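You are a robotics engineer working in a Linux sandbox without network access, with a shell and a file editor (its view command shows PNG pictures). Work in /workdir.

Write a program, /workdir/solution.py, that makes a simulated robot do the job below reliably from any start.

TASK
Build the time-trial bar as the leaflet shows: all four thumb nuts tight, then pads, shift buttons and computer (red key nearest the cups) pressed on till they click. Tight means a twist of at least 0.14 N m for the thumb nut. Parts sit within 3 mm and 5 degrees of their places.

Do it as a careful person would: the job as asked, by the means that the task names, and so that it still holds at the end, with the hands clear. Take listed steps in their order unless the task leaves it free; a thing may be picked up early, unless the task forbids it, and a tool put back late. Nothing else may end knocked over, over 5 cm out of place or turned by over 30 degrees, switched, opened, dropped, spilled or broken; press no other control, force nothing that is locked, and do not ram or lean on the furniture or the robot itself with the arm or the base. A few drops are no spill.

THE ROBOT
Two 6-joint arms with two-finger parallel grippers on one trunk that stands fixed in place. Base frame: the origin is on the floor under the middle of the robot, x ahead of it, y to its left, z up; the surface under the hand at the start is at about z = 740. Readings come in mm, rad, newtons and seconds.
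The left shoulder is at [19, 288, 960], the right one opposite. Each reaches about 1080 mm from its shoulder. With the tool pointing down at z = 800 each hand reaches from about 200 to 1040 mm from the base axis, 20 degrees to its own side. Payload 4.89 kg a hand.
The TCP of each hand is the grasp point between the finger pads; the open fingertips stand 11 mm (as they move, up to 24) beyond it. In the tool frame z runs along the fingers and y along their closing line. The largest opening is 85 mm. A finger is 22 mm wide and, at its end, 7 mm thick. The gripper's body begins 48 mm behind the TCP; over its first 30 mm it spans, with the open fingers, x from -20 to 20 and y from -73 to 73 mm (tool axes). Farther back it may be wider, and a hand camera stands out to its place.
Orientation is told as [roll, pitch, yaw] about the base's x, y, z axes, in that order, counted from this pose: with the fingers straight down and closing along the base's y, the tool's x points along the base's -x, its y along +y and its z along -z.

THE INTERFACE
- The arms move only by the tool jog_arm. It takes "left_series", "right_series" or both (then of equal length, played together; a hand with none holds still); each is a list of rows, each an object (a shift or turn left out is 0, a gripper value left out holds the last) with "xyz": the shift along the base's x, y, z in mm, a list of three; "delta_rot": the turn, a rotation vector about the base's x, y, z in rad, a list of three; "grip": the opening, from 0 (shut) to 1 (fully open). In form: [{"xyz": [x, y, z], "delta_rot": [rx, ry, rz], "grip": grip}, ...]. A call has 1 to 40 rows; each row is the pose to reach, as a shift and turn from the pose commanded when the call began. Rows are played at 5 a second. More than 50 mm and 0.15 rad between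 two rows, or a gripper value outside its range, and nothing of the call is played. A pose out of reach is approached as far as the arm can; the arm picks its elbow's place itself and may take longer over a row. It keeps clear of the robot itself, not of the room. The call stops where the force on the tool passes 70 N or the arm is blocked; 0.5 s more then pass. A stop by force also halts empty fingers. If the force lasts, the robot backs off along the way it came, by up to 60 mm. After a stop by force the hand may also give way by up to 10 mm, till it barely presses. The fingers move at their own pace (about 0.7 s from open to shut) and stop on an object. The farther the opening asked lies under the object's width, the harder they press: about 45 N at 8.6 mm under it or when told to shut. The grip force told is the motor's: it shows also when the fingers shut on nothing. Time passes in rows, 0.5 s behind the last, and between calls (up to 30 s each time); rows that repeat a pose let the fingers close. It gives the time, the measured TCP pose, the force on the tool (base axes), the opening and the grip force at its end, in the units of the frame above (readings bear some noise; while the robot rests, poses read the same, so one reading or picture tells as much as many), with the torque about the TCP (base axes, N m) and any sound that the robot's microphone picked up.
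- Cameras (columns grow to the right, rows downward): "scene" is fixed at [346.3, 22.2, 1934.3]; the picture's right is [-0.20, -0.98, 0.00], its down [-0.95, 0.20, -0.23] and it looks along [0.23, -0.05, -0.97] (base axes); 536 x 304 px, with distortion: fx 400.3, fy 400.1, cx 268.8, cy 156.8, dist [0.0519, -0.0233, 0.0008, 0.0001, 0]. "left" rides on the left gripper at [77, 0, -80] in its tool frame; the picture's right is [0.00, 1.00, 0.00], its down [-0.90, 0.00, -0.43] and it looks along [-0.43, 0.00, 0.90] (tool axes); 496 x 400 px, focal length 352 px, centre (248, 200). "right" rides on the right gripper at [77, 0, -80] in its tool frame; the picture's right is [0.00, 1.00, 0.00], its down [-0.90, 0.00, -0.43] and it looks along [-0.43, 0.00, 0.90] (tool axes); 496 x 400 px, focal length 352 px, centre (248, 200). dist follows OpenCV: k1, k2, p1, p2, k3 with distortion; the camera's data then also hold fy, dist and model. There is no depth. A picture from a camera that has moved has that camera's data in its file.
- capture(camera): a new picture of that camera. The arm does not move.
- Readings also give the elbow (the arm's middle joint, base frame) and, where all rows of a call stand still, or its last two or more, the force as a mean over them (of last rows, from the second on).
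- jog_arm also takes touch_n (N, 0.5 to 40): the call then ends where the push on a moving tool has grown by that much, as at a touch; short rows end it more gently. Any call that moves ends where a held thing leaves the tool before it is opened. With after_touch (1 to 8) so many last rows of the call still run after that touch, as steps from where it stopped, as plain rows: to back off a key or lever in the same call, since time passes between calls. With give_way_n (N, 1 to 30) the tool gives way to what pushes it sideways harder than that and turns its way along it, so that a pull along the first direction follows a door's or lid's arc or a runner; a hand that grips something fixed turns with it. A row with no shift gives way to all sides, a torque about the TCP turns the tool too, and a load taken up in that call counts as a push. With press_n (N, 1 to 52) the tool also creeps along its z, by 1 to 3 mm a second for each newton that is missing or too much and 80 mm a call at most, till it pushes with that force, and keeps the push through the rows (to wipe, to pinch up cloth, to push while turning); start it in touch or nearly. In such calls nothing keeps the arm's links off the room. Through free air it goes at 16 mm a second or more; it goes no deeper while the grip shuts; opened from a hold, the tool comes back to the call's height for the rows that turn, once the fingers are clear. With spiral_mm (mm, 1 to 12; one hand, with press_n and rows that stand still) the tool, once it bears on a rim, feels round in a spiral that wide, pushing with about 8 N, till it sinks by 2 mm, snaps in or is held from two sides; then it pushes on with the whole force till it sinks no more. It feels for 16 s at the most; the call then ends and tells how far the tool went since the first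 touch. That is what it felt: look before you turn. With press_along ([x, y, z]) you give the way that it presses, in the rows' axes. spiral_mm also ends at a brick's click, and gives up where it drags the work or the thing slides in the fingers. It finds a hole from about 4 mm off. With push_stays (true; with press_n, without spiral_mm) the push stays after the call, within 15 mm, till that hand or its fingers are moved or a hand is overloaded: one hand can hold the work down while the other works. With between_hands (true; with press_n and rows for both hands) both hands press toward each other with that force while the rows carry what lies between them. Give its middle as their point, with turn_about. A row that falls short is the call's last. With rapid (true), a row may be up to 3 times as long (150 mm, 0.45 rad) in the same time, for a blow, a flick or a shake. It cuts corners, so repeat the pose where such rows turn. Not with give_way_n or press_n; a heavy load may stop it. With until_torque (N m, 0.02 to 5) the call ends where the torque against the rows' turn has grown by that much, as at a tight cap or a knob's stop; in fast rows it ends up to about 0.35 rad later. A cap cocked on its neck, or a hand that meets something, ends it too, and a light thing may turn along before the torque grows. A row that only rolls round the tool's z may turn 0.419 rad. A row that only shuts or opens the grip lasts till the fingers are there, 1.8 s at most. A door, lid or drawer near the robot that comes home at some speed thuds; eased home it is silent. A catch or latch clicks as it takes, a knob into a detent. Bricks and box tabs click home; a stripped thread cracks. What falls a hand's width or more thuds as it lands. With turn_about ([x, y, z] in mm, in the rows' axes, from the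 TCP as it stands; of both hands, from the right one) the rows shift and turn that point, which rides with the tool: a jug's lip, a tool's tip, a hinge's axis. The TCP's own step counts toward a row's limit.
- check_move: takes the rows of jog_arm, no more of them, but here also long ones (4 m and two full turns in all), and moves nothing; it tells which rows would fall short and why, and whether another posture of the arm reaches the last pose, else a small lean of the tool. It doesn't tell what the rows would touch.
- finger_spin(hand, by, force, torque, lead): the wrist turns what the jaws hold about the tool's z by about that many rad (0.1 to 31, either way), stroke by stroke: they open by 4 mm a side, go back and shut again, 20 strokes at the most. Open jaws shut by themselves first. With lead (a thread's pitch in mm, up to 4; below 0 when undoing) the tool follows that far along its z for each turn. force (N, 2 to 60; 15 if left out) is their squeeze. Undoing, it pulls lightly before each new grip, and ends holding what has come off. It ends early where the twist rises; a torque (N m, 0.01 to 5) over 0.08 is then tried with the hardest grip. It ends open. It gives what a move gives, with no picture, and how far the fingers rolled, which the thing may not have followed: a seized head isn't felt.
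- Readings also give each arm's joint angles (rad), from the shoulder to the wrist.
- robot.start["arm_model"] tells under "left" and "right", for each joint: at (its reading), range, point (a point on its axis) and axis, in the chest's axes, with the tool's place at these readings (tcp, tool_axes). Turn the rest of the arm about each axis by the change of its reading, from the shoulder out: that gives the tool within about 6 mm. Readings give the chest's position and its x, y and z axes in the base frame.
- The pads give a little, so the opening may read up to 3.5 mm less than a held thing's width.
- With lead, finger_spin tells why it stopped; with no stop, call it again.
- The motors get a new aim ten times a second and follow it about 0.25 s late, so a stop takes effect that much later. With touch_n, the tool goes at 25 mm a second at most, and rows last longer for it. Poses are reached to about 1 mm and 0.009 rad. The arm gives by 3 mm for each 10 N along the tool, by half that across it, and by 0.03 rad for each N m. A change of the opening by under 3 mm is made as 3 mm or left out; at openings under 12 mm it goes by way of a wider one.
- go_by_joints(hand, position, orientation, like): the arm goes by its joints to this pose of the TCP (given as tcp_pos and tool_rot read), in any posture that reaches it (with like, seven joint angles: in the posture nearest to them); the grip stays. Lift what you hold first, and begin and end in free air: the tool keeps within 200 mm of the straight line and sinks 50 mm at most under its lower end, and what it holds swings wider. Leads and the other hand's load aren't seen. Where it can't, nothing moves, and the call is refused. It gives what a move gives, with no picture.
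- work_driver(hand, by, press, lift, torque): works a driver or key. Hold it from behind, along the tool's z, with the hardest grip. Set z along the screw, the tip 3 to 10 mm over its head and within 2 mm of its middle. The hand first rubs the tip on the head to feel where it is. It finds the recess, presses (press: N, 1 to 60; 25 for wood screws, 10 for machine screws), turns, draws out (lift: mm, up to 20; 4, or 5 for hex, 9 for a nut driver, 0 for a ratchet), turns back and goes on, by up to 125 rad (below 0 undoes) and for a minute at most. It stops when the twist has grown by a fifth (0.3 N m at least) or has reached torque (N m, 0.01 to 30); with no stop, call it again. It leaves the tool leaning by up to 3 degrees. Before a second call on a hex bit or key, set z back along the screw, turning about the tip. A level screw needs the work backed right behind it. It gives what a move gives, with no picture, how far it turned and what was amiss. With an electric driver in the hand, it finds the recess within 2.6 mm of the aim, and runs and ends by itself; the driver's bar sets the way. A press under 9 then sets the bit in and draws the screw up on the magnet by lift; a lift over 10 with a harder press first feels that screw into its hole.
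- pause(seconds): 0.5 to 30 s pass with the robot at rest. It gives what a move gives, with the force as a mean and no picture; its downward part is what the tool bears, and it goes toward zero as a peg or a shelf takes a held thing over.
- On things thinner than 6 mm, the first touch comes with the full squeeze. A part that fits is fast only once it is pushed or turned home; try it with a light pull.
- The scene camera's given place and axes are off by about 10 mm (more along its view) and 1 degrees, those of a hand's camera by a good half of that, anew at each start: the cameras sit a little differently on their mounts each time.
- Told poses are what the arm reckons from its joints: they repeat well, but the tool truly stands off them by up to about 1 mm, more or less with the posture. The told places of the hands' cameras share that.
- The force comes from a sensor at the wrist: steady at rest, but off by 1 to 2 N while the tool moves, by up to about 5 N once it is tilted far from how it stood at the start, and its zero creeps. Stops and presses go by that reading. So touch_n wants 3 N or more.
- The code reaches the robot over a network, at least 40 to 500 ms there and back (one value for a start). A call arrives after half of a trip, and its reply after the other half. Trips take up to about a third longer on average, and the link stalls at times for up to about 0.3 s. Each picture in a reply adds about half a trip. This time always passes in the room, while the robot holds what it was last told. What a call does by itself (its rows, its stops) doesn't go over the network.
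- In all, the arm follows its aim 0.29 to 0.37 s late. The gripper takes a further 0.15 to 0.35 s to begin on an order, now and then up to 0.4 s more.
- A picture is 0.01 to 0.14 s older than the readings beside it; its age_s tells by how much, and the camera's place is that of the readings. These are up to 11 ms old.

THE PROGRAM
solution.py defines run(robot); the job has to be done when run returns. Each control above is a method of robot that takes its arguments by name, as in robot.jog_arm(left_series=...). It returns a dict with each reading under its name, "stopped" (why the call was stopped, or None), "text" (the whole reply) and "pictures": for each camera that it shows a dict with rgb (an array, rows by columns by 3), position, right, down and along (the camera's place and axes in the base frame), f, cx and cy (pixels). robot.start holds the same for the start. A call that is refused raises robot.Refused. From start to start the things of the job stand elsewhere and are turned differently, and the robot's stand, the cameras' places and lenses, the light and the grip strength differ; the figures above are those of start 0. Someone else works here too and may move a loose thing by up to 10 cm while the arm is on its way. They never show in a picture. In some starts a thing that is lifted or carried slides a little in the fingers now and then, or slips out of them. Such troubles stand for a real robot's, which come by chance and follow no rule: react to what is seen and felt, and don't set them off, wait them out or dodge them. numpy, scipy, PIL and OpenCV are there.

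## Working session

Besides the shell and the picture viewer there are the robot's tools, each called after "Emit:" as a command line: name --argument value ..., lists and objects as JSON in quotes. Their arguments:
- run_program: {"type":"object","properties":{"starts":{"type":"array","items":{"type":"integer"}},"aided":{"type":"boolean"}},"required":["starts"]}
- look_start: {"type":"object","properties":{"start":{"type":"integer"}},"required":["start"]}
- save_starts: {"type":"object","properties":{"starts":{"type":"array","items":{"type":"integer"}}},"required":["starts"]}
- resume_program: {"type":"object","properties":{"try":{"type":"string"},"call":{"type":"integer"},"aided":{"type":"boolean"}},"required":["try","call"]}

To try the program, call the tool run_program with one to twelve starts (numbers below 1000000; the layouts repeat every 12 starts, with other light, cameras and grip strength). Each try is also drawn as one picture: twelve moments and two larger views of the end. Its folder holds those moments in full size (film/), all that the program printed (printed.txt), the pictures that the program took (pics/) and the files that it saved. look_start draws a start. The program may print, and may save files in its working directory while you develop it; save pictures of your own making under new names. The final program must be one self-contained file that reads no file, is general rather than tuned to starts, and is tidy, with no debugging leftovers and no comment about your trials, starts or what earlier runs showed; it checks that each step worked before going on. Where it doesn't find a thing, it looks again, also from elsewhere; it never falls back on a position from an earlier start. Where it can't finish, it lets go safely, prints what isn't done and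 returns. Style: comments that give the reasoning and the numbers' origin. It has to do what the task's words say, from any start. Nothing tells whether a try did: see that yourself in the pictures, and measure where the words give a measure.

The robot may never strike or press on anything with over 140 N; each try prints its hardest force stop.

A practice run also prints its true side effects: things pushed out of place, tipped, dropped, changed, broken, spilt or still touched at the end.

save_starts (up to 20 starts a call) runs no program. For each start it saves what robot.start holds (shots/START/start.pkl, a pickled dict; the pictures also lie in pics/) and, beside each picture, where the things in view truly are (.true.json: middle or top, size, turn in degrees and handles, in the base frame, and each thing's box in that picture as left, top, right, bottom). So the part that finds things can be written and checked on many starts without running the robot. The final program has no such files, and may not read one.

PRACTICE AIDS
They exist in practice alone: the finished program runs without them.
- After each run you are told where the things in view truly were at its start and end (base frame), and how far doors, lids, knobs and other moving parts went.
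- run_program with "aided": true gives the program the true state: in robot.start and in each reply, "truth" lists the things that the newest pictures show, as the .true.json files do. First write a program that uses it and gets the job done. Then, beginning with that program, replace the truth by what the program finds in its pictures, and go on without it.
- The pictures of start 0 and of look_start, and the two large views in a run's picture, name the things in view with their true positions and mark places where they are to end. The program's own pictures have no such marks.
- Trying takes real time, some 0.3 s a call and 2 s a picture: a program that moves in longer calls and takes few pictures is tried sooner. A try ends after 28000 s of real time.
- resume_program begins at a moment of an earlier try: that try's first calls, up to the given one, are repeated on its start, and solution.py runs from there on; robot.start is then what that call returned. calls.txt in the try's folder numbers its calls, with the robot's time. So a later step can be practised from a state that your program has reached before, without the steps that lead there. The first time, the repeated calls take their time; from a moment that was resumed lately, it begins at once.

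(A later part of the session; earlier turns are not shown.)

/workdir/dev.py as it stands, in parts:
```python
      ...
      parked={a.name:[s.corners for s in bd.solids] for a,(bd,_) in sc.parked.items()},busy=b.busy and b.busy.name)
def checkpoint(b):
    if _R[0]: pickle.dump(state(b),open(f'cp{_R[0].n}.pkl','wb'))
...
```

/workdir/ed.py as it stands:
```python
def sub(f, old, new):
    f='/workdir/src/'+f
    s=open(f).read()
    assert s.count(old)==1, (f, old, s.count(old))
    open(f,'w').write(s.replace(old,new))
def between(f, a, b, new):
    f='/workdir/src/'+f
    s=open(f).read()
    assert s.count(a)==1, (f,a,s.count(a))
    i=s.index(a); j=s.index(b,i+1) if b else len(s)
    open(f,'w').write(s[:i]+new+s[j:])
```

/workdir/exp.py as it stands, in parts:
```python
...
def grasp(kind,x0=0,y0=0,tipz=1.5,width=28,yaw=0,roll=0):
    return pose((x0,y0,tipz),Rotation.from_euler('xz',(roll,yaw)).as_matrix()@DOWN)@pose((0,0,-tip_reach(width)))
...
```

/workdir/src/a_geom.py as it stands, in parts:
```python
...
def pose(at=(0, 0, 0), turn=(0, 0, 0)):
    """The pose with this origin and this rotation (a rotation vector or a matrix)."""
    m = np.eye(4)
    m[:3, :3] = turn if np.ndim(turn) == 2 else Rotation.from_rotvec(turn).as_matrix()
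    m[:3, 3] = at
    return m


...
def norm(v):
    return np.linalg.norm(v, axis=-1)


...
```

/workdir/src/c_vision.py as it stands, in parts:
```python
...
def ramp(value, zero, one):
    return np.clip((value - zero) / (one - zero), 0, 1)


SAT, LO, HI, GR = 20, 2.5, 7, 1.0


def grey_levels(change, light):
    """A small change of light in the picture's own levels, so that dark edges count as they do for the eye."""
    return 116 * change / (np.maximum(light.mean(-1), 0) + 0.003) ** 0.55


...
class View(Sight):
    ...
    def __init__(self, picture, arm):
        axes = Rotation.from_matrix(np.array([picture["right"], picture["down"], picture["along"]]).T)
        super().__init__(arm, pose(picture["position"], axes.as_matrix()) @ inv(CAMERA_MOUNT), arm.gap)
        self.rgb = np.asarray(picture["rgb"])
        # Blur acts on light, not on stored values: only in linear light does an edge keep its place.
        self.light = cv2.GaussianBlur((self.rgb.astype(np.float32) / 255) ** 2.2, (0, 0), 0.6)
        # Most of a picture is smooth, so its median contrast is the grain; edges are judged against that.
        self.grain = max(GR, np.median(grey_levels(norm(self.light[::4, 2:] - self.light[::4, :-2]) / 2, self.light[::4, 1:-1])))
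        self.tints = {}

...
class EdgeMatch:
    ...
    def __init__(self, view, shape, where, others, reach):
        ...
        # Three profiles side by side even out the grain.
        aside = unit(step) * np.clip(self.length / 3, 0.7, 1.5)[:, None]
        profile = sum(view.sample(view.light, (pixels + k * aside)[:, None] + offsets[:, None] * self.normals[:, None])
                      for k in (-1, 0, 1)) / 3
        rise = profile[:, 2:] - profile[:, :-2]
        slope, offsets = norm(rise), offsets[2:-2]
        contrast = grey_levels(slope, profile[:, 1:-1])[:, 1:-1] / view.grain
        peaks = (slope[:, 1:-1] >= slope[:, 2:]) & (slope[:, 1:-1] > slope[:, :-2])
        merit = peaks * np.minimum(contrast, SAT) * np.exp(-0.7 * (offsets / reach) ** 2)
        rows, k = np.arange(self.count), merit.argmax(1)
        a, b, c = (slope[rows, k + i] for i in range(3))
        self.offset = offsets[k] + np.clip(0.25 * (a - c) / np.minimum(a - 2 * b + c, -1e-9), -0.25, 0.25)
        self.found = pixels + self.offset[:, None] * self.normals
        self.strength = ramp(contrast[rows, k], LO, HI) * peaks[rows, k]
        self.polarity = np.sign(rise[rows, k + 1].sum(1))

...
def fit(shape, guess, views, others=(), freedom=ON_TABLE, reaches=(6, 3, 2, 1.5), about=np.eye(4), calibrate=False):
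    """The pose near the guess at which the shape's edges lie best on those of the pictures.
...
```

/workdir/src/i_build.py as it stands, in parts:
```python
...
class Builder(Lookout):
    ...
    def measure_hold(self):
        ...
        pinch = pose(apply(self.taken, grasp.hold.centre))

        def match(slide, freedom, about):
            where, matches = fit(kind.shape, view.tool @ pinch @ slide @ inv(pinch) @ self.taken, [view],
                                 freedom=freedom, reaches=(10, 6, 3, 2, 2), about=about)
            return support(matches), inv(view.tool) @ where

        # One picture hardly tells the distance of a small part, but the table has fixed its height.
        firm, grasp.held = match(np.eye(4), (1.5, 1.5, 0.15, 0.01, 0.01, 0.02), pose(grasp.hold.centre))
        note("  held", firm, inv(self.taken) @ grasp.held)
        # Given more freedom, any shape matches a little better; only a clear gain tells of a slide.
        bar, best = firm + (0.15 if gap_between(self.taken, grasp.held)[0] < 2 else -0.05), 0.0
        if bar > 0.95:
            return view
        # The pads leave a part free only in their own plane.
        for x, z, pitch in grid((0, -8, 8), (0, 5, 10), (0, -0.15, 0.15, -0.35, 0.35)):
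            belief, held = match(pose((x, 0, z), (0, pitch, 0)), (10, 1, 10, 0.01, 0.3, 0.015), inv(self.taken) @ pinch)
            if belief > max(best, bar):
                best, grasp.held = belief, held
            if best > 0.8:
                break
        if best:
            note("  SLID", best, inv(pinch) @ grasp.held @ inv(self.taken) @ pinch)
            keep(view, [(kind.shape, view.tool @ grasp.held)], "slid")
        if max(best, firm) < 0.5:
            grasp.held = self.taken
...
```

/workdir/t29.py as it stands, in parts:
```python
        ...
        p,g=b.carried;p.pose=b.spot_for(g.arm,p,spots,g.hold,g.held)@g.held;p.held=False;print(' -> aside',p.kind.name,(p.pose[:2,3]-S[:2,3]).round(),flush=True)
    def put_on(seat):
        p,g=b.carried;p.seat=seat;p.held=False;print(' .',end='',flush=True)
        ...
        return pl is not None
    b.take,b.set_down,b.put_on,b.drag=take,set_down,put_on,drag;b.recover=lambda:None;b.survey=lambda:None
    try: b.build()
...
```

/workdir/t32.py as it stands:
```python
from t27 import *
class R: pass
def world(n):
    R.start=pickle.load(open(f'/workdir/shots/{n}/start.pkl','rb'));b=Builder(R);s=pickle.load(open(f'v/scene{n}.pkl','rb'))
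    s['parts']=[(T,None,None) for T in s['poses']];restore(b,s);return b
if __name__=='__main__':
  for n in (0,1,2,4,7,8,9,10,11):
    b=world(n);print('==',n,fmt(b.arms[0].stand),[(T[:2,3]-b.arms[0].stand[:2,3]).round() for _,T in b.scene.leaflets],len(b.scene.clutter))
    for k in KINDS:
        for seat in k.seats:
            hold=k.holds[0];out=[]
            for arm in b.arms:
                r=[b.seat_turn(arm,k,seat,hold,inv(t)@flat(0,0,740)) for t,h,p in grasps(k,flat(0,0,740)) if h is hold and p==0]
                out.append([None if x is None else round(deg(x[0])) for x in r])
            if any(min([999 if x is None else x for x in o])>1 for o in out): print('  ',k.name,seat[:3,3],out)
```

View /workdir/v/a.png

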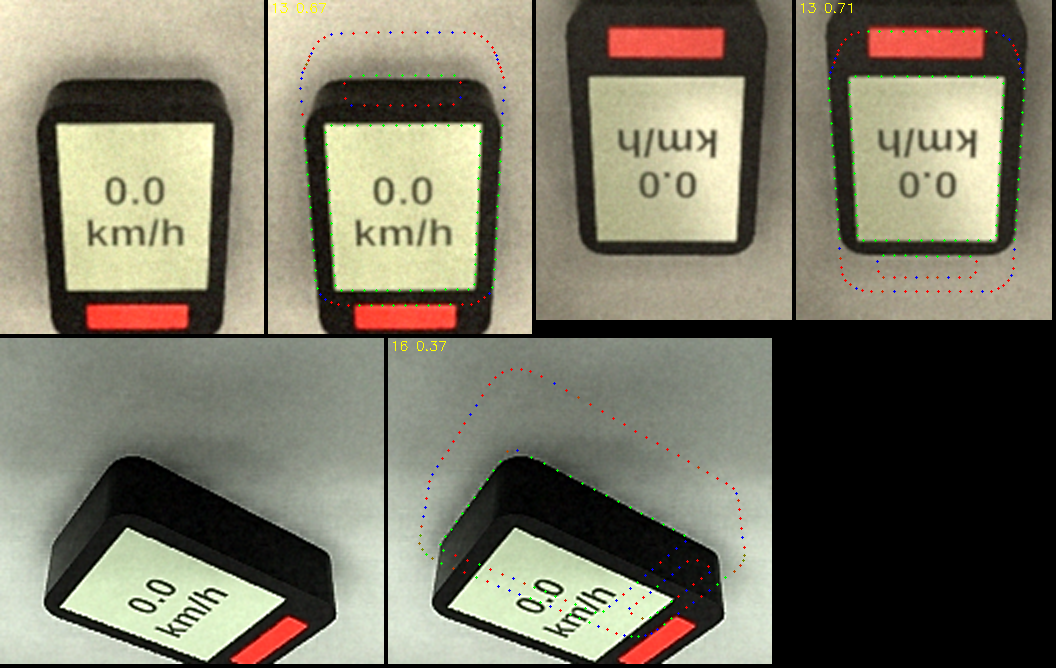

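```bash
cd /workdir && python - <<'EOF'
from ed import *
f='c_vision.py'
sub(f, '''SAT, LO, HI, GR = 20, 2.5, 7, 1.0


''', '')
sub(f, "np.minimum(contrast, SAT)", "np.minimum(contrast, 20)")
sub(f, '''        self.strength = ramp(contrast[rows, k], LO, HI) * peaks[rows, k]''', '''        # Grain alone makes peaks of up to three times its median.
        self.strength = ramp(contrast[rows, k], 2.5, 7) * peaks[rows, k]''')
sub(f, '''        self.grain = max(GR, np.median(grey_levels(norm(self.light[::4, 2:] - self.light[::4, :-2]) / 2, self.light[::4, 1:-1])))
''', '''        rows = self.light[::4]
        self.grain = max(1.0, np.median(grey_levels(norm(rows[:, 2:] - rows[:, :-2]) / 2, rows[:, 1:-1])))
''')
f='i_build.py'
sub(f, '''        def match(slide, freedom, about):
            where, matches = fit(kind.shape, view.tool @ pinch @ slide @ inv(pinch) @ self.taken, [view],
                                 freedom=freedom, reaches=(10, 6, 3, 2, 2), about=about)''', '''        def match(slide, freedom, about, reach):
            where, matches = fit(kind.shape, view.tool @ pinch @ slide @ inv(pinch) @ self.taken, [view],
                                 freedom=freedom, reaches=(reach, 0.6 * reach, 3, 2, 2), about=about)''')
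sub(f, "pose(grasp.hold.centre))\n", "pose(grasp.hold.centre), 6)\n")
sub(f, "inv(self.taken) @ pinch)\n            if belief", "inv(self.taken) @ pinch, 10)\n            if belief")
EOF
sed -i 's/^def checkpoint(b):/def checkpoint(b):\n    import resource;note("  rss",resource.getrusage(0).ru_maxrss\/\/1024)/' dev.py
(python t27.py 0 1 2 4 7 > v/o1.txt 2>&1 & python t27.py 8 9 10 11 > v/o2.txt 2>&1; wait); cat v/o1.txt v/o2.txt | awk '/found/{ if ($(NF-7)+0<0.45 && 0) print; n++; next} {print}' ; cat v/o1.txt v/o2.txt | grep found | sed 's/\[.*//' | awk '{m=$NF; $NF=""; if(!($0 in a)||m<a[$0])a[$0]=m} END{for(k in a)print k,a[k]}'
```

```text
== 0
   unmatched truth [] t 9 13 2
== 1
   unmatched truth [] t 16 11 2
== 2
   unmatched truth [] t 9 13 2
== 4
   unmatched truth [] t 11 11 2
== 7
   unmatched truth [] t 5 9 2
== 8
   unmatched truth [] t 9 12 2
== 9
   unmatched truth [] t 16 11 2
== 10
   unmatched truth [] t 9 12 2
== 11
   unmatched truth [] t 6 12 2
found thumb nut  0.23
found computer  0.71
found red riser  0.60
found silver riser  0.42
found bridge  0.51
found pad  0.36
found cup  0.43
found shift button  0.49
found extension  0.48
```

```bash
cd /workdir && sed -i 's/def put_on(seat):/def put_on(seat,turned):/' t29.py && sed -i 's/b.recover=lambda:None;/b.recover=lambda:None;b.inspect=lambda *a:True;dev.checkpoint=lambda b:None;/' t29.py && (python t29.py 0 1 2 4 7 > v/o1.txt 2>&1 & python t29.py 8 9 10 11 > v/o2.txt 2>&1; wait); cat v/o1.txt v/o2.txt | grep -E "==|FAIL|  t |Error|Trying|line|drag" | cut -c1-150; python -m pyflakes --version 2>/dev/null; cat src/*.py > v/all.py; python -m pyflakes v/all.py 2>/dev/null | head
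```

```text
== 0
 . . . . . .   t 23
== 1
   drag thumb nut ('right', '[ 697.37 -125.83  779.17] [180. -45. 180.]', array([ 21.65, -12.5 ,  -0.  ]), array([ 0.,  0., 25.]))
 . . . . . .   t 17
== 2
 . . . . . .   t 17
== 4
   drag pad ('right', '[ 771.99 -107.29  787.29] [180.   0. 180.]', array([38.97, 22.5 , -0.  ]), array([ 0.,  0., 25.]))
 .   t 29
== 7
   drag silver riser ('left', '[854.14 561.21 779.99] [-180.   20. -130.]', array([-21.65, -12.5 ,  -0.  ]), array([ 0.,  0., 25.]))
 . . . . . .   t 29
== 8
   drag red riser ('right', '[ 666.5  -228.95  787.47] [-180.    0. -100.]', array([21.65, 12.5 , -0.  ]), array([ 0.,  0., 25.]))
 . . . . . .   t 20
== 9
 . . . . . . . . . . . . .   t 11
== 10
   drag thumb nut ('right', '[ 503.43 -166.69  780.28] [180.  45. 180.]', array([-25.,  -0.,  -0.]), array([ 0.,  0., 25.]))
 . . . . . .   t 21
== 11
 . . . .   t 16
```

Emit:
run_program --starts '[24,25,27,29,30,31,32,35,38,40,45,46]'

```text
start 24: the program ran to its end; ended at 1810 s after 804 calls; force stops 0; side effects: none; picture: runs/024_start24/film.png
truly, at the start (base frame, mm): tall red riser middle [627.0, 341.0, 750.0], turned 52.0 degrees; tall red riser middle [789.0, -478.0, 750.0], turned -94.0 degrees; short silver riser middle [861.0, 399.0, 745.0], turned 152.0 degrees; short silver riser middle [846.0, -351.0, 745.0], turned 50.0 degrees; blue bridge middle [798.0, -32.0, 746.0], turned -88.0 degrees; bar extension middle [720.0, 163.0, 782.0], turned 53.0 degrees; bar extension middle [692.0, -248.0, 782.0], turned -103.0 degrees; white arm cup middle [595.0, 485.0, 750.0], turned 14.0 degrees; white arm cup middle [626.0, -377.0, 750.0], turned -92.0 degrees; thumb nut middle [522.0, 166.0, 746.0], turned -84.0 degrees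; thumb nut middle [582.0, -69.0, 746.0], turned 121.0 degrees; grey arm pad middle [752.0, 326.0, 750.0], turned -74.0 degrees; orange shift button middle [534.0, 19.0, 752.0], turned -177.0 degrees; thumb nut middle [544.0, -397.0, 746.0], turned -96.0 degrees; thumb nut middle [495.0, -53.0, 746.0], turned 158.0 degrees; grey arm pad middle [433.0, -249.0, 750.0], turned -122.0 degrees
truly, at the end (base frame, mm): tall red riser middle [650.0, 19.0, 830.0], turned 90.0 degrees; tall red riser middle [650.0, -90.0, 830.0], turned -90.0 degrees; short silver riser middle [861.0, 399.0, 745.0], turned 152.0 degrees; short silver riser middle [846.0, -351.0, 745.0], turned 50.0 degrees; blue bridge middle [798.0, -32.0, 746.0], turned -88.0 degrees; bar extension middle [720.0, 163.0, 782.0], turned 53.0 degrees; bar extension middle [692.0, -248.0, 782.0], turned -103.0 degrees; white arm cup middle [595.0, 485.0, 750.0], turned 14.0 degrees; white arm cup middle [626.0, -377.0, 750.0], turned -92.0 degrees; thumb nut middle [522.0, 166.0, 746.0], turned -84.0 degrees; thumb nut middle [582.0, -69.0, 746.0], turned 121.0 degrees; grey arm pad middle [752.0, 326.0, 750.0], turned -74.0 degrees; orange shift button middle [534.0, 19.0, 752.0], turned -177.0 degrees; thumb nut middle [544.0, -397.0, 746.0], turned -96.0 degrees; thumb nut middle [495.0, -53.0, 746.0], turned 158.0 degrees; grey arm pad middle [433.0, -249.0, 750.0], turned -122.0 degrees
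Trying again: the right arm was stopped: stopped in row 5 (right hand): the held thing left the tool; the commanded pose is now the measured one.
Trying again: the red riser is not in the fingers as it should be.
Trying again: the right arm was stopped: stopped in row 5 (right hand): the held thing left the tool; the commanded pose is now the measured one.
Trying again: the red riser doesn't show on its seat.
Trying again: no red riser is to be found.
Trying again: no red riser is to be found.
Trying again: no red riser is to be found.
Trying again: no red riser is to be found.
Trying again: no red riser is to be found.
Trying again: no red riser is to be found.
Trying again: no red riser is to be found.
Trying again: no red riser is to be found.
Trying again: no red riser is to be found.
Trying again: no red riser is to be found.
Trying again: no red riser is to be found.
Given up: the red riser could not be mounted.
Not mounted: red riser, silver riser, silver riser, bridge, extension, extension, cup, cup, thumb nut, thumb nut, thumb nut, thumb nut, pad, pad, shift button, shift button, computer.

start 25: the program ran to its end; ended at 2340 s after 983 calls; force stops 0; side effects: none; picture: runs/024_start25/film.png
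truly, at the start (base frame, mm): tall red riser middle [868.0, 203.0, 750.0], turned 23.0 degrees; tall red riser middle [512.0, -399.0, 750.0], turned 0.0 degrees; short silver riser middle [640.0, 410.0, 745.0], turned 17.0 degrees; short silver riser middle [846.0, -598.0, 745.0], turned 1.0 degrees; blue bridge middle [798.0, -35.0, 746.0], turned -90.0 degrees; bar extension middle [649.0, 245.0, 782.0], turned -79.0 degrees; bar extension middle [545.0, -273.0, 782.0], turned -93.0 degrees; white arm cup middle [528.0, 375.0, 750.0], turned 33.0 degrees; white arm cup middle [668.0, -387.0, 750.0], turned 120.0 degrees; thumb nut middle [501.0, 106.0, 746.0], turned 19.0 degrees; grey arm pad middle [810.0, 372.0, 750.0], turned -89.0 degrees; orange shift button middle [788.0, 80.0, 752.0], turned 34.0 degrees; thumb nut middle [568.0, 178.0, 746.0], turned -154.0 degrees; thumb nut middle [567.0, -95.0, 746.0], turned 108.0 degrees; grey arm pad middle [388.0, -80.0, 750.0], turned -123.0 degrees; orange shift button middle [454.0, -206.0, 752.0], turned -155.0 degrees
truly, at the end (base frame, mm): tall red riser middle [650.0, 19.0, 830.0], turned 90.0 degrees; tall red riser middle [650.0, -90.0, 830.0], turned 90.0 degrees; short silver riser middle [640.0, 410.0, 745.0], turned 17.0 degrees; short silver riser middle [846.0, -598.0, 745.0], turned 1.0 degrees; blue bridge middle [798.0, -35.0, 746.0], turned -90.0 degrees; bar extension middle [649.0, 245.0, 782.0], turned -79.0 degrees; bar extension middle [545.0, -273.0, 782.0], turned -93.0 degrees; white arm cup middle [528.0, 375.0, 750.0], turned 33.0 degrees; white arm cup middle [668.0, -387.0, 750.0], turned 120.0 degrees; thumb nut middle [501.0, 106.0, 746.0], turned 19.0 degrees; thumb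 nut middle [709.0, -138.0, 746.0], turned -64.0 degrees; grey arm pad middle [810.0, 372.0, 750.0], turned -89.0 degrees; orange shift button middle [788.0, 80.0, 752.0], turned 34.0 degrees; thumb nut middle [568.0, 178.0, 746.0], turned -154.0 degrees; thumb nut middle [567.0, -95.0, 746.0], turned 108.0 degrees; grey arm pad middle [388.0, -80.0, 750.0], turned -123.0 degrees
Trying again: the left arm was stopped: stopped in row 5 (left hand): the held thing left the tool; the commanded pose is now the measured one.
Trying again: the red riser doesn't show on its seat.
Trying again: no red riser is to be found.
Trying again: no red riser is to be found.
Trying again: no red riser is to be found.
Trying again: no red riser is to be found.
Trying again: no red riser is to be found.
Trying again: no red riser is to be found.
Trying again: no red riser is to be found.
Trying again: no red riser is to be found.
Trying again: no red riser is to be found.
Trying again: no red riser is to be found.
Trying again: no red riser is to be found.
Trying again: no red riser is to be found.
Trying again: no red riser is to be found.
Trying again: no red riser is to be found.
Given up: the red riser could not be mounted.
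Not mounted: red riser, silver riser, silver riser, bridge, extension, extension, cup, cup, thumb nut, thumb nut, thumb nut, thumb nut, pad, pad, shift button, shift button, computer.

start 27: the program ran to its end; ended at 2627 s after 1076 calls; force stops 0; side effects: none; picture: runs/024_start27/film.png
truly, at the start (base frame, mm): tall red riser middle [886.0, 309.0, 750.0], turned -126.0 degrees; tall red riser middle [395.0, -535.0, 750.0], turned 70.0 degrees; short silver riser middle [594.0, 431.0, 745.0], turned -147.0 degrees; short silver riser middle [759.0, -563.0, 745.0], turned -169.0 degrees; blue bridge middle [730.0, -92.0, 746.0], turned -89.0 degrees; bar extension middle [596.0, 79.0, 782.0], turned -95.0 degrees; bar extension middle [675.0, -283.0, 782.0], turned -132.0 degrees; white arm cup middle [359.0, 100.0, 750.0], turned -106.0 degrees; white arm cup middle [454.0, -265.0, 750.0], turned 1.0 degrees; thumb nut middle [516.0, 318.0, 746.0], turned 130.0 degrees; thumb nut middle [781.0, 138.0, 746.0], turned -98.0 degrees; grey arm pad middle [573.0, 215.0, 750.0], turned 148.0 degrees; orange shift button middle [658.0, 15.0, 752.0], turned 24.0 degrees; thumb nut middle [503.0, -93.0, 746.0], turned 141.0 degrees; thumb nut middle [450.0, -378.0, 746.0], turned 109.0 degrees; grey arm pad middle [544.0, -485.0, 750.0], turned 112.0 degrees
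truly, at the end (base frame, mm): tall red riser middle [600.0, -31.0, 830.0], turned -90.0 degrees; tall red riser middle [600.0, -140.0, 830.0], turned 90.0 degrees; short silver riser middle [594.0, 431.0, 745.0], turned -147.0 degrees; short silver riser middle [759.0, -563.0, 745.0], turned -169.0 degrees; blue bridge middle [362.0, -170.0, 746.0], turned -90.0 degrees; bar extension middle [596.0, 79.0, 782.0], turned -95.0 degrees; bar extension middle [675.0, -283.0, 782.0], turned -132.0 degrees; white arm cup middle [305.0, 84.0, 750.0], turned -91.0 degrees; white arm cup middle [454.0, -265.0, 750.0], turned 1.0 degrees; thumb nut middle [516.0, 318.0, 746.0], turned 130.0 degrees; thumb nut middle [782.0, 189.0, 746.0], turned -112.0 degrees; grey arm pad middle [573.0, 219.0, 750.0], turned 90.0 degrees; orange shift button middle [663.0, 189.0, 752.0], turned 38.0 degrees; thumb nut middle [503.0, -93.0, 746.0], turned 141.0 degrees; thumb nut middle [450.0, -378.0, 746.0], turned 109.0 degrees; grey arm pad middle [544.0, -485.0, 750.0], turned 112.0 degrees
Trying again: the fingers didn't shut on the cup.
Trying again: the red riser doesn't show on its seat.
Trying again: no red riser is to be found.
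Trying again: no red riser is to be found.
Trying again: no red riser is to be found.
Trying again: no red riser is to be found.
Trying again: no red riser is to be found.
Trying again: no red riser is to be found.
Trying again: no red riser is to be found.
Trying again: no red riser is to be found.
Trying again: no red riser is to be found.
Trying again: no red riser is to be found.
Trying again: no red riser is to be found.
Trying again: no red riser is to be found.
Trying again: no red riser is to be found.
Trying again: no red riser is to be found.
Given up: the red riser could not be mounted.
Not mounted: red riser, silver riser, silver riser, bridge, extension, extension, cup, cup, thumb nut, thumb nut, thumb nut, thumb nut, pad, pad, shift button, shift button, computer.

start 29: the program ran to its end; ended at 2158 s after 812 calls; force stops 0; side effects: none; picture: runs/024_start29/film.png
truly, at the start (base frame, mm): tall red riser middle [867.0, 447.0, 750.0], turned -139.0 degrees; tall red riser middle [536.0, -319.0, 750.0], turned -150.0 degrees; short silver riser middle [835.0, 93.0, 745.0], turned -12.0 degrees; short silver riser middle [1031.0, -415.0, 745.0], turned -21.0 degrees; blue bridge middle [880.0, -83.0, 746.0], turned 95.0 degrees; bar extension middle [650.0, 156.0, 782.0], turned 97.0 degrees; bar extension middle [819.0, -276.0, 782.0], turned -77.0 degrees; white arm cup middle [615.0, 287.0, 750.0], turned 69.0 degrees; white arm cup middle [582.0, -145.0, 750.0], turned 116.0 degrees; thumb nut middle [796.0, 318.0, 746.0], turned -84.0 degrees; thumb nut middle [652.0, 63.0, 746.0], turned -91.0 degrees; grey arm pad middle [897.0, 239.0, 750.0], turned 161.0 degrees; orange shift button middle [1083.0, 238.0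, 752.0], turned -133.0 degrees; thumb nut middle [679.0, -3.0, 746.0], turned 92.0 degrees; thumb nut middle [664.0, -336.0, 746.0], turned -5.0 degrees; grey arm pad middle [812.0, -419.0, 750.0], turned -67.0 degrees
truly, at the end (base frame, mm): tall red riser middle [750.0, -90.0, 830.0], turned 90.0 degrees; tall red riser middle [750.0, 19.0, 830.0], turned -90.0 degrees; short silver riser middle [835.0, 93.0, 745.0], turned -12.0 degrees; short silver riser middle [985.0, -415.0, 745.0], turned -20.0 degrees; blue bridge middle [880.0, -83.0, 746.0], turned 95.0 degrees; bar extension middle [650.0, 156.0, 782.0], turned 97.0 degrees; bar extension middle [819.0, -276.0, 782.0], turned -77.0 degrees; white arm cup middle [615.0, 287.0, 750.0], turned 69.0 degrees; white arm cup middle [582.0, -145.0, 750.0], turned 116.0 degrees; thumb nut middle [796.0, 318.0, 746.0], turned -84.0 degrees; thumb nut middle [652.0, 63.0, 746.0], turned -91.0 degrees; grey arm pad middle [897.0, 239.0, 750.0], turned 161.0 degrees; orange shift button middle [1083.0, 238.0, 752.0], turned -133.0 degrees; thumb nut middle [679.0, -3.0, 746.0], turned 92.0 degrees; thumb nut middle [664.0, -336.0, 746.0], turned -5.0 degrees; grey arm pad middle [812.0, -419.0, 750.0], turned -67.0 degrees
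Trying again: the red riser doesn't show on its seat.
Trying again: the left arm was stopped: stopped in row 23 (left hand): the arm was blocked (arm near the robot's body); the commanded pose is now the measured one.
Trying again: no red riser is to be found.
Trying again: the left arm was stopped: stopped in row 22 (left hand): the arm was blocked (arm near the robot's body); the commanded pose is now the measured one.
Trying again: no red riser is to be found.
Trying again: no red riser is to be found.
Trying again: no red riser is to be found.
Trying again: the left arm was stopped: stopped in row 23 (left hand): the arm was blocked (arm near the robot's body); the commanded pose is now the measured one.
Trying again: no red riser is to be found.
Trying again: the left arm was stopped: stopped in row 22 (left hand): the arm was blocked (arm near the robot's body); the commanded pose is now the measured one.
Trying again: the left arm was stopped: stopped in row 23 (left hand): the arm was blocked (arm near the robot's body); the commanded pose is now the measured one.
Trying again: no red riser is to be found.
Trying again: no red riser is to be found.
Trying again: no red riser is to be found.
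Given up: the red riser could not be mounted.
Not mounted: red riser, silver riser, silver riser, bridge, extension, extension, cup, cup, thumb nut, thumb nut, thumb nut, thumb nut, pad, pad, shift button, shift button, computer.

start 30: the program ran to its end; ended at 2441 s after 932 calls; force stops 0; side effects: none; picture: runs/024_start30/film.png
truly, at the start (base frame, mm): tall red riser middle [683.0, 335.0, 750.0], turned 82.0 degrees; tall red riser middle [713.0, -506.0, 750.0], turned -178.0 degrees; short silver riser middle [507.0, 147.0, 745.0], turned 37.0 degrees; short silver riser middle [515.0, -335.0, 745.0], turned -107.0 degrees; blue bridge middle [836.0, -98.0, 746.0], turned -90.0 degrees; bar extension middle [724.0, 140.0, 782.0], turned -67.0 degrees; bar extension middle [718.0, -273.0, 782.0], turned -102.0 degrees; white arm cup middle [775.0, 436.0, 750.0], turned 41.0 degrees; white arm cup middle [688.0, -389.0, 750.0], turned -8.0 degrees; thumb nut middle [629.0, -14.0, 746.0], turned -74.0 degrees; thumb nut middle [508.0, -24.0, 746.0], turned -51.0 degrees; grey arm pad middle [959.0, 274.0, 750.0], turned 9.0 degrees; orange shift button middle [792.0, 45.0, 752.0], turned -175.0 degrees; thumb nut middle [632.0, -175.0, 746.0], turned -162.0 degrees; thumb nut middle [485.0, -422.0, 746.0], turned -43.0 degrees; grey arm pad middle [796.0, -498.0, 750.0], turned 166.0 degrees
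truly, at the end (base frame, mm): tall red riser middle [700.0, -140.0, 830.0], turned -90.0 degrees; tall red riser middle [700.0, -31.0, 830.0], turned -90.0 degrees; short silver riser middle [507.0, 147.0, 745.0], turned 37.0 degrees; short silver riser middle [515.0, -335.0, 745.0], turned -107.0 degrees; blue bridge middle [836.0, -98.0, 746.0], turned -90.0 degrees; bar extension middle [724.0, 140.0, 782.0], turned -67.0 degrees; bar extension middle [718.0, -273.0, 782.0], turned -102.0 degrees; white arm cup middle [775.0, 436.0, 750.0], turned 41.0 degrees; white arm cup middle [688.0, -389.0, 750.0], turned -8.0 degrees; thumb nut middle [629.0, -14.0, 746.0], turned -74.0 degrees; thumb nut middle [508.0, -24.0, 746.0], turned -51.0 degrees; grey arm pad middle [959.0, 274.0, 750.0], turned 9.0 degrees; orange shift button middle [792.0, 45.0, 752.0], turned -175.0 degrees; thumb nut middle [632.0, -175.0, 746.0], turned -162.0 degrees; thumb nut middle [485.0, -422.0, 746.0], turned -43.0 degrees; grey arm pad middle [796.0, -498.0, 750.0], turned 166.0 degrees
Trying again: the red riser doesn't show on its seat.
Trying again: no red riser is to be found.
Trying again: no red riser is to be found.
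Trying again: no red riser is to be found.
Trying again: no red riser is to be found.
Trying again: no red riser is to be found.
Trying again: no red riser is to be found.
Trying again: no red riser is to be found.
Trying again: no red riser is to be found.
Trying again: no red riser is to be found.
Trying again: no red riser is to be found.
Trying again: no red riser is to be found.
Trying again: no red riser is to be found.
Trying again: no red riser is to be found.
Given up: the red riser could not be mounted.
Not mounted: red riser, silver riser, silver riser, bridge, extension, extension, cup, cup, thumb nut, thumb nut, thumb nut, thumb nut, pad, pad, shift button, shift button, computer.

start 31: the program ran to its end; ended at 2453 s after 1043 calls; force stops 0; side effects: none; picture: runs/024_start31/film.png
truly, at the start (base frame, mm): tall red riser middle [486.0, 203.0, 750.0], turned -131.0 degrees; tall red riser middle [500.0, -195.0, 750.0], turned -51.0 degrees; short silver riser middle [853.0, 558.0, 745.0], turned -119.0 degrees; short silver riser middle [515.0, -322.0, 745.0], turned 12.0 degrees; blue bridge middle [783.0, 47.0, 746.0], turned -96.0 degrees; bar extension middle [764.0, 322.0, 782.0], turned -91.0 degrees; bar extension middle [722.0, -170.0, 782.0], turned -107.0 degrees; white arm cup middle [646.0, 525.0, 750.0], turned -19.0 degrees; white arm cup middle [455.0, -15.0, 750.0], turned 124.0 degrees; thumb nut middle [453.0, 355.0, 746.0], turned -28.0 degrees; thumb nut middle [635.0, 273.0, 746.0], turned 38.0 degrees; grey arm pad middle [858.0, 464.0, 750.0], turned -69.0 degrees; orange shift button middle [705.0, 179.0, 752.0], turned 154.0 degrees; thumb nut middle [599.0, 166.0, 746.0], turned -57.0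 degrees; thumb nut middle [853.0, -62.0, 746.0], turned -105.0 degrees; grey arm pad middle [764.0, -284.0, 750.0], turned -97.0 degrees
truly, at the end (base frame, mm): tall red riser middle [650.0, 120.0, 830.0], turned -90.0 degrees; tall red riser middle [650.0, 10.0, 830.0], turned -90.0 degrees; short silver riser middle [650.0, 10.0, 845.0], turned 90.0 degrees; short silver riser middle [650.0, 120.0, 845.0], turned 90.0 degrees; blue bridge middle [683.0, 65.0, 856.0], turned -90.0 degrees; bar extension middle [716.0, 119.0, 898.0], turned -90.0 degrees; bar extension middle [716.0, 10.0, 899.0], turned -90.0 degrees; white arm cup middle [646.0, 525.0, 750.0], turned -19.0 degrees; white arm cup middle [455.0, -15.0, 750.0], turned 124.0 degrees; thumb nut middle [453.0, 355.0, 746.0], turned -28.0 degrees; thumb nut middle [635.0, 273.0, 746.0], turned 38.0 degrees; grey arm pad middle [858.0, 464.0, 750.0], turned -69.0 degrees; orange shift button middle [591.0, 341.0, 752.0], turned 171.0 degrees; thumb nut middle [599.0, 166.0, 746.0], turned -57.0 degrees; thumb nut middle [853.0, -62.0, 746.0], turned -105.0 degrees; grey arm pad middle [764.0, -284.0, 750.0], turned -97.0 degrees
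Trying again: the fingers didn't shut on the red riser.
Trying again: the extension doesn't show on its seat.
Trying again: no extension is to be found.
Trying again: no extension is to be found.
Trying again: no extension is to be found.
Trying again: no extension is to be found.
Trying again: no extension is to be found.
Trying again: no extension is to be found.
Trying again: no extension is to be found.
Trying again: no extension is to be found.
Trying again: no extension is to be found.
Trying again: no extension is to be found.
Trying again: no extension is to be found.
Trying again: no extension is to be found.
Trying again: no extension is to be found.
Given up: the extension could not be mounted.
Not mounted: extension, cup, cup, thumb nut, thumb nut, thumb nut, thumb nut, pad, pad, shift button, shift button, computer.

start 32: the program ran to its end; ended at 1828 s after 902 calls; force stops 0; side effects: none; picture: runs/024_start32/film.png
truly, at the start (base frame, mm): tall red riser middle [727.0, 174.0, 750.0], turned -54.0 degrees; tall red riser middle [667.0, -230.0, 750.0], turned 167.0 degrees; short silver riser middle [619.0, 238.0, 745.0], turned -92.0 degrees; short silver riser middle [856.0, -476.0, 745.0], turned -106.0 degrees; blue bridge middle [732.0, -22.0, 746.0], turned -87.0 degrees; bar extension middle [583.0, 447.0, 782.0], turned -105.0 degrees; bar extension middle [675.0, -340.0, 782.0], turned -83.0 degrees; white arm cup middle [424.0, 180.0, 750.0], turned 5.0 degrees; white arm cup middle [394.0, -390.0, 750.0], turned 78.0 degrees; thumb nut middle [647.0, 146.0, 746.0], turned -169.0 degrees; thumb nut middle [508.0, -210.0, 746.0], turned 94.0 degrees; grey arm pad middle [805.0, 359.0, 750.0], turned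 157.0 degrees; orange shift button middle [677.0, 308.0, 752.0], turned -49.0 degrees; thumb nut middle [560.0, 21.0, 746.0], turned -20.0 degrees; thumb nut middle [398.0, -280.0, 746.0], turned -25.0 degrees; grey arm pad middle [659.0, -424.0, 750.0], turned -92.0 degrees
truly, at the end (base frame, mm): tall red riser middle [600.0, -30.0, 830.0], turned -90.0 degrees; tall red riser middle [600.0, -140.0, 830.0], turned -90.0 degrees; short silver riser middle [619.0, 238.0, 745.0], turned -92.0 degrees; short silver riser middle [856.0, -476.0, 745.0], turned -106.0 degrees; blue bridge middle [732.0, -22.0, 746.0], turned -87.0 degrees; bar extension middle [583.0, 447.0, 782.0], turned -105.0 degrees; bar extension middle [675.0, -340.0, 782.0], turned -83.0 degrees; white arm cup middle [424.0, 180.0, 750.0], turned 5.0 degrees; white arm cup middle [394.0, -390.0, 750.0], turned 78.0 degrees; thumb nut middle [647.0, 146.0, 746.0], turned -169.0 degrees; thumb nut middle [508.0, -210.0, 746.0], turned 94.0 degrees; grey arm pad middle [805.0, 359.0, 750.0], turned 157.0 degrees; orange shift button middle [677.0, 308.0, 752.0], turned -49.0 degrees; thumb nut middle [560.0, 21.0, 746.0], turned -20.0 degrees; thumb nut middle [398.0, -280.0, 746.0], turned -25.0 degrees; grey arm pad middle [659.0, -424.0, 750.0], turned -92.0 degrees
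Trying again: the red riser doesn't show on its seat.
Trying again: no red riser is to be found.
Trying again: no red riser is to be found.
Trying again: no red riser is to be found.
Trying again: no red riser is to be found.
Trying again: no red riser is to be found.
Trying again: no red riser is to be found.
Trying again: no red riser is to be found.
Trying again: no red riser is to be found.
Trying again: no red riser is to be found.
Trying again: no red riser is to be found.
Trying again: no red riser is to be found.
Trying again: no red riser is to be found.
Trying again: no red riser is to be found.
Given up: the red riser could not be mounted.
Not mounted: red riser, silver riser, silver riser, bridge, extension, extension, cup, cup, thumb nut, thumb nut, thumb nut, thumb nut, pad, pad, shift button, shift button, computer.

start 35: the program ran to its end; ended at 105 s after 59 calls; force stops 0; side effects: none; picture: runs/024_start35/film.png
truly, at the start (base frame, mm): tall red riser middle [546.0, 392.0, 750.0], turned -103.0 degrees; tall red riser middle [477.0, -541.0, 750.0], turned 65.0 degrees; short silver riser middle [453.0, 477.0, 745.0], turned -142.0 degrees; short silver riser middle [752.0, -547.0, 745.0], turned -90.0 degrees; blue bridge middle [712.0, 75.0, 746.0], turned 24.0 degrees; bar extension middle [658.0, 225.0, 782.0], turned -93.0 degrees; bar extension middle [444.0, -158.0, 782.0], turned 73.0 degrees; white arm cup middle [609.0, 307.0, 750.0], turned -94.0 degrees; white arm cup middle [482.0, -383.0, 750.0], turned -155.0 degrees; thumb nut middle [541.0, 71.0, 746.0], turned -53.0 degrees; thumb nut middle [492.0, 171.0, 746.0], turned 42.0 degrees; grey arm pad middle [651.0, 438.0, 750.0], turned -30.0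 degrees; orange shift button middle [795.0, 336.0, 752.0], turned -57.0 degrees; thumb nut middle [532.0, -6.0, 746.0], turned -173.0 degrees; thumb nut middle [580.0, -259.0, 746.0], turned -119.0 degrees; grey arm pad middle [927.0, -403.0, 750.0], turned -140.0 degrees
truly, at the end (base frame, mm): tall red riser middle [546.0, 392.0, 750.0], turned -103.0 degrees; tall red riser middle [477.0, -541.0, 750.0], turned 65.0 degrees; short silver riser middle [453.0, 477.0, 745.0], turned -142.0 degrees; short silver riser middle [752.0, -547.0, 745.0], turned -90.0 degrees; blue bridge middle [712.0, 75.0, 746.0], turned 24.0 degrees; bar extension middle [658.0, 225.0, 782.0], turned -93.0 degrees; bar extension middle [444.0, -158.0, 782.0], turned 73.0 degrees; white arm cup middle [609.0, 307.0, 750.0], turned -94.0 degrees; white arm cup middle [482.0, -383.0, 750.0], turned -155.0 degrees; thumb nut middle [541.0, 71.0, 746.0], turned -53.0 degrees; thumb nut middle [492.0, 171.0, 746.0], turned 42.0 degrees; grey arm pad middle [651.0, 438.0, 750.0], turned -30.0 degrees; thumb nut middle [532.0, -6.0, 746.0], turned -173.0 degrees; thumb nut middle [580.0, -259.0, 746.0], turned -119.0 degrees; grey arm pad middle [927.0, -403.0, 750.0], turned -140.0 degrees; orange shift button middle [685.0, -157.0, 752.0], turned -177.0 degrees
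Given up: jog_arm was refused: row 1 steps farther than a row can; nothing moved.
Not mounted: red riser, red riser, silver riser, silver riser, bridge, extension, extension, cup, cup, thumb nut, thumb nut, thumb nut, thumb nut, pad, pad, shift button, shift button, computer.

start 38: the program ran to its end; ended at 1967 s after 944 calls; force stops 0; side effects: none; picture: runs/024_start38/film.png
truly, at the start (base frame, mm): tall red riser middle [448.0, 157.0, 750.0], turned 12.0 degrees; tall red riser middle [444.0, -339.0, 750.0], turned -16.0 degrees; short silver riser middle [439.0, 488.0, 745.0], turned -131.0 degrees; short silver riser middle [659.0, -369.0, 745.0], turned 127.0 degrees; blue bridge middle [673.0, 21.0, 746.0], turned 4.0 degrees; bar extension middle [620.0, 354.0, 782.0], turned -92.0 degrees; bar extension middle [603.0, -132.0, 782.0], turned 109.0 degrees; white arm cup middle [340.0, 283.0, 750.0], turned -22.0 degrees; white arm cup middle [385.0, -175.0, 750.0], turned -36.0 degrees; thumb nut middle [477.0, 61.0, 746.0], turned -137.0 degrees; thumb nut middle [642.0, 146.0, 746.0], turned -175.0 degrees; grey arm pad middle [703.0, 459.0, 750.0], turned 155.0 degrees; orange shift button middle [536.0, 468.0, 752.0], turned -170.0 degrees; thumb nut middle [486.0, -45.0, 746.0], turned 114.0 degrees; thumb nut middle [486.0, -223.0, 746.0], turned -35.0 degrees; grey arm pad middle [652.0, -253.0, 750.0], turned -127.0 degrees
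truly, at the end (base frame, mm): tall red riser middle [551.0, 119.0, 830.0], turned 90.0 degrees; tall red riser middle [550.0, 10.0, 830.0], turned -90.0 degrees; short silver riser middle [439.0, 488.0, 745.0], turned -131.0 degrees; short silver riser middle [659.0, -369.0, 745.0], turned 127.0 degrees; blue bridge middle [673.0, 21.0, 746.0], turned 4.0 degrees; bar extension middle [620.0, 354.0, 782.0], turned -92.0 degrees; bar extension middle [603.0, -132.0, 782.0], turned 109.0 degrees; white arm cup middle [340.0, 283.0, 750.0], turned -22.0 degrees; white arm cup middle [385.0, -175.0, 750.0], turned -36.0 degrees; thumb nut middle [477.0, 61.0, 746.0], turned -137.0 degrees; thumb nut middle [642.0, 146.0, 746.0], turned -175.0 degrees; grey arm pad middle [703.0, 459.0, 750.0], turned 155.0 degrees; orange shift button middle [536.0, 468.0, 752.0], turned -170.0 degrees; thumb nut middle [486.0, -45.0, 746.0], turned 114.0 degrees; thumb nut middle [486.0, -223.0, 746.0], turned -35.0 degrees; grey arm pad middle [652.0, -253.0, 750.0], turned -127.0 degrees
Trying again: the red riser doesn't show on its seat.
Trying again: no red riser is to be found.
Trying again: no red riser is to be found.
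Trying again: no red riser is to be found.
Trying again: no red riser is to be found.
Trying again: no red riser is to be found.
Trying again: no red riser is to be found.
Trying again: no red riser is to be found.
Trying again: no red riser is to be found.
Trying again: no red riser is to be found.
Trying again: no red riser is to be found.
Trying again: no red riser is to be found.
Trying again: no red riser is to be found.
Trying again: no red riser is to be found.
Trying again: no red riser is to be found.
Given up: the red riser could not be mounted.
Not mounted: red riser, silver riser, silver riser, bridge, extension, extension, cup, cup, thumb nut, thumb nut, thumb nut, thumb nut, pad, pad, shift button, shift button, computer.

start 40: the program ran to its end; ended at 2051 s after 944 calls; force stops 0; side effects: none; picture: runs/024_start40/film.png
truly, at the start (base frame, mm): tall red riser middle [970.0, 417.0, 750.0], turned 106.0 degrees; tall red riser middle [860.0, -272.0, 750.0], turned 76.0 degrees; short silver riser middle [728.0, 421.0, 745.0], turned 143.0 degrees; short silver riser middle [739.0, -340.0, 745.0], turned -21.0 degrees; blue bridge middle [810.0, 101.0, 746.0], turned -76.0 degrees; bar extension middle [538.0, 145.0, 782.0], turned 176.0 degrees; bar extension middle [476.0, -140.0, 782.0], turned -11.0 degrees; white arm cup middle [663.0, 272.0, 750.0], turned -138.0 degrees; white arm cup middle [626.0, -346.0, 750.0], turned -90.0 degrees; thumb nut middle [519.0, 309.0, 746.0], turned 141.0 degrees; thumb nut middle [864.0, 349.0, 746.0], turned -138.0 degrees; grey arm pad middle [833.0, 262.0, 750.0], turned 24.0 degrees; orange shift button middle [760.0, -21.0, 752.0], turned -75.0 degrees; thumb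 nut middle [886.0, -120.0, 746.0], turned -144.0 degrees; thumb nut middle [593.0, 25.0, 746.0], turned -126.0 degrees; grey arm pad middle [773.0, -107.0, 750.0], turned 168.0 degrees
truly, at the end (base frame, mm): tall red riser middle [701.0, 69.0, 830.0], turned 90.0 degrees; tall red riser middle [700.0, -40.0, 830.0], turned 90.0 degrees; short silver riser middle [728.0, 421.0, 745.0], turned 143.0 degrees; short silver riser middle [739.0, -340.0, 745.0], turned -21.0 degrees; blue bridge middle [810.0, 101.0, 746.0], turned -76.0 degrees; bar extension middle [538.0, 145.0, 782.0], turned 176.0 degrees; bar extension middle [476.0, -140.0, 782.0], turned -11.0 degrees; white arm cup middle [663.0, 272.0, 750.0], turned -138.0 degrees; white arm cup middle [626.0, -346.0, 750.0], turned -90.0 degrees; thumb nut middle [519.0, 309.0, 746.0], turned 141.0 degrees; thumb nut middle [864.0, 349.0, 746.0], turned -138.0 degrees; grey arm pad middle [833.0, 262.0, 750.0], turned 24.0 degrees; orange shift button middle [760.0, -21.0, 752.0], turned -75.0 degrees; thumb nut middle [886.0, -120.0, 746.0], turned -144.0 degrees; thumb nut middle [593.0, 25.0, 746.0], turned -126.0 degrees; grey arm pad middle [794.0, -120.0, 750.0], turned 169.0 degrees
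Trying again: the red riser doesn't show on its seat.
Trying again: no red riser is to be found.
Trying again: no red riser is to be found.
Trying again: no red riser is to be found.
Trying again: no red riser is to be found.
Trying again: no red riser is to be found.
Trying again: no red riser is to be found.
Trying again: no red riser is to be found.
Trying again: no red riser is to be found.
Trying again: no red riser is to be found.
Trying again: no red riser is to be found.
Trying again: no red riser is to be found.
Trying again: no red riser is to be found.
Trying again: no red riser is to be found.
Trying again: no red riser is to be found.
Given up: the red riser could not be mounted.
Not mounted: red riser, silver riser, silver riser, bridge, extension, extension, cup, cup, thumb nut, thumb nut, thumb nut, thumb nut, pad, pad, shift button, shift button, computer.

start 45: the program ran to its end; ended at 2176 s after 1020 calls; force stops 0; side effects: none; picture: runs/024_start45/film.png
truly, at the start (base frame, mm): tall red riser middle [514.0, 75.0, 750.0], turned -24.0 degrees; tall red riser middle [448.0, -175.0, 750.0], turned -127.0 degrees; short silver riser middle [768.0, 246.0, 745.0], turned -145.0 degrees; short silver riser middle [751.0, -470.0, 745.0], turned 88.0 degrees; blue bridge middle [744.0, -10.0, 746.0], turned -88.0 degrees; bar extension middle [505.0, 334.0, 782.0], turned 57.0 degrees; bar extension middle [750.0, -262.0, 782.0], turned -96.0 degrees; white arm cup middle [823.0, 362.0, 750.0], turned 159.0 degrees; white arm cup middle [537.0, -285.0, 750.0], turned -96.0 degrees; thumb nut middle [517.0, 151.0, 746.0], turned 8.0 degrees; thumb nut middle [536.0, -204.0, 746.0], turned 23.0 degrees; grey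 arm pad middle [657.0, 125.0, 750.0], turned -100.0 degrees; orange shift button middle [700.0, 320.0, 752.0], turned -66.0 degrees; thumb nut middle [444.0, -277.0, 746.0], turned 28.0 degrees; thumb nut middle [713.0, -128.0, 746.0], turned -8.0 degrees; grey arm pad middle [710.0, -356.0, 750.0], turned -70.0 degrees
truly, at the end (base frame, mm): tall red riser middle [600.0, -41.0, 830.0], turned -90.0 degrees; tall red riser middle [601.0, 69.0, 830.0], turned -90.0 degrees; short silver riser middle [600.0, -41.0, 845.0], turned -90.0 degrees; short silver riser middle [601.0, 69.0, 845.0], turned 90.0 degrees; blue bridge middle [633.0, 15.0, 856.0], turned -90.0 degrees; bar extension middle [665.0, 69.0, 899.0], turned -90.0 degrees; bar extension middle [665.0, -41.0, 899.0], turned -90.0 degrees; white arm cup middle [823.0, 362.0, 750.0], turned 159.0 degrees; white arm cup middle [537.0, -285.0, 750.0], turned -96.0 degrees; thumb nut middle [517.0, 151.0, 746.0], turned 8.0 degrees; thumb nut middle [536.0, -204.0, 746.0], turned 23.0 degrees; grey arm pad middle [453.0, 101.0, 750.0], turned -135.0 degrees; orange shift button middle [700.0, 320.0, 752.0], turned -66.0 degrees; thumb nut middle [444.0, -277.0, 746.0], turned 28.0 degrees; thumb nut middle [713.0, -128.0, 746.0], turned -8.0 degrees; grey arm pad middle [710.0, -356.0, 750.0], turned -70.0 degrees
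Trying again: the fingers didn't shut on the red riser.
Trying again: the left arm was stopped: stopped in row 5 (left hand): the held thing left the tool; the commanded pose is now the measured one.
Trying again: the right arm was stopped: stopped in row 4 (right hand): the held thing left the tool; the commanded pose is now the measured one.
Trying again: the extension doesn't show on its seat.
Trying again: no extension is to be found.
Trying again: no extension is to be found.
Trying again: no extension is to be found.
Trying again: no extension is to be found.
Trying again: no extension is to be found.
Trying again: no extension is to be found.
Trying again: no extension is to be found.
Trying again: no extension is to be found.
Trying again: no extension is to be found.
Trying again: no extension is to be found.
Trying again: no extension is to be found.
Trying again: no extension is to be found.
Given up: the extension could not be mounted.
Not mounted: extension, cup, cup, thumb nut, thumb nut, thumb nut, thumb nut, pad, pad, shift button, shift button, computer.

start 46: the program ran to its end; ended at 2174 s after 1019 calls; force stops 0; side effects: none; picture: runs/024_start46/film.png
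truly, at the start (base frame, mm): tall red riser middle [792.0, 313.0, 750.0], turned 104.0 degrees; tall red riser middle [587.0, -428.0, 750.0], turned -45.0 degrees; short silver riser middle [718.0, 42.0, 745.0], turned -129.0 degrees; short silver riser middle [478.0, -505.0, 745.0], turned -23.0 degrees; blue bridge middle [681.0, -91.0, 746.0], turned -90.0 degrees; bar extension middle [443.0, 124.0, 782.0], turned 86.0 degrees; bar extension middle [646.0, -292.0, 782.0], turned -90.0 degrees; white arm cup middle [513.0, 334.0, 750.0], turned -98.0 degrees; white arm cup middle [333.0, -337.0, 750.0], turned -114.0 degrees; thumb nut middle [374.0, -59.0, 746.0], turned 131.0 degrees; thumb nut middle [612.0, 341.0, 746.0], turned 33.0 degrees; grey arm pad middle [704.0, 211.0, 750.0], turned -162.0 degrees; orange shift button middle [640.0, -218.0, 752.0], turned 55.0 degrees; thumb nut middle [512.0, -166.0, 746.0], turned -176.0 degrees; thumb nut middle [488.0, -278.0, 746.0], turned 116.0 degrees; grey arm pad middle [774.0, -469.0, 750.0], turned -74.0 degrees
truly, at the end (base frame, mm): tall red riser middle [550.0, -30.0, 830.0], turned 90.0 degrees; tall red riser middle [550.0, -140.0, 830.0], turned -90.0 degrees; short silver riser middle [550.0, -30.0, 845.0], turned -90.0 degrees; short silver riser middle [550.0, -140.0, 845.0], turned -90.0 degrees; blue bridge middle [681.0, -91.0, 746.0], turned -90.0 degrees; bar extension middle [443.0, 124.0, 782.0], turned 86.0 degrees; bar extension middle [646.0, -292.0, 782.0], turned -90.0 degrees; white arm cup middle [513.0, 334.0, 750.0], turned -98.0 degrees; white arm cup middle [333.0, -337.0, 750.0], turned -114.0 degrees; thumb nut middle [374.0, -59.0, 746.0], turned 131.0 degrees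; thumb nut middle [612.0, 341.0, 746.0], turned 33.0 degrees; grey arm pad middle [704.0, 211.0, 750.0], turned -162.0 degrees; orange shift button middle [640.0, -218.0, 752.0], turned 55.0 degrees; thumb nut middle [487.0, -165.0, 746.0], turned -177.0 degrees; thumb nut middle [488.0, -278.0, 746.0], turned 116.0 degrees; grey arm pad middle [774.0, -469.0, 750.0], turned -74.0 degrees
Trying again: the silver riser doesn't show on its seat.
Trying again: no silver riser is to be found.
Trying again: no silver riser is to be found.
Trying again: no silver riser is to be found.
Trying again: no silver riser is to be found.
Trying again: no silver riser is to be found.
Trying again: no silver riser is to be found.
Trying again: no silver riser is to be found.
Trying again: no silver riser is to be found.
Trying again: no silver riser is to be found.
Trying again: no silver riser is to be found.
Trying again: no silver riser is to be found.
Trying again: no silver riser is to be found.
Trying again: no silver riser is to be found.
Trying again: no silver riser is to be found.
Given up: the silver riser could not be mounted.
Not mounted: silver riser, bridge, extension, extension, cup, cup, thumb nut, thumb nut, thumb nut, thumb nut, pad, pad, shift button, shift button, computer.
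```

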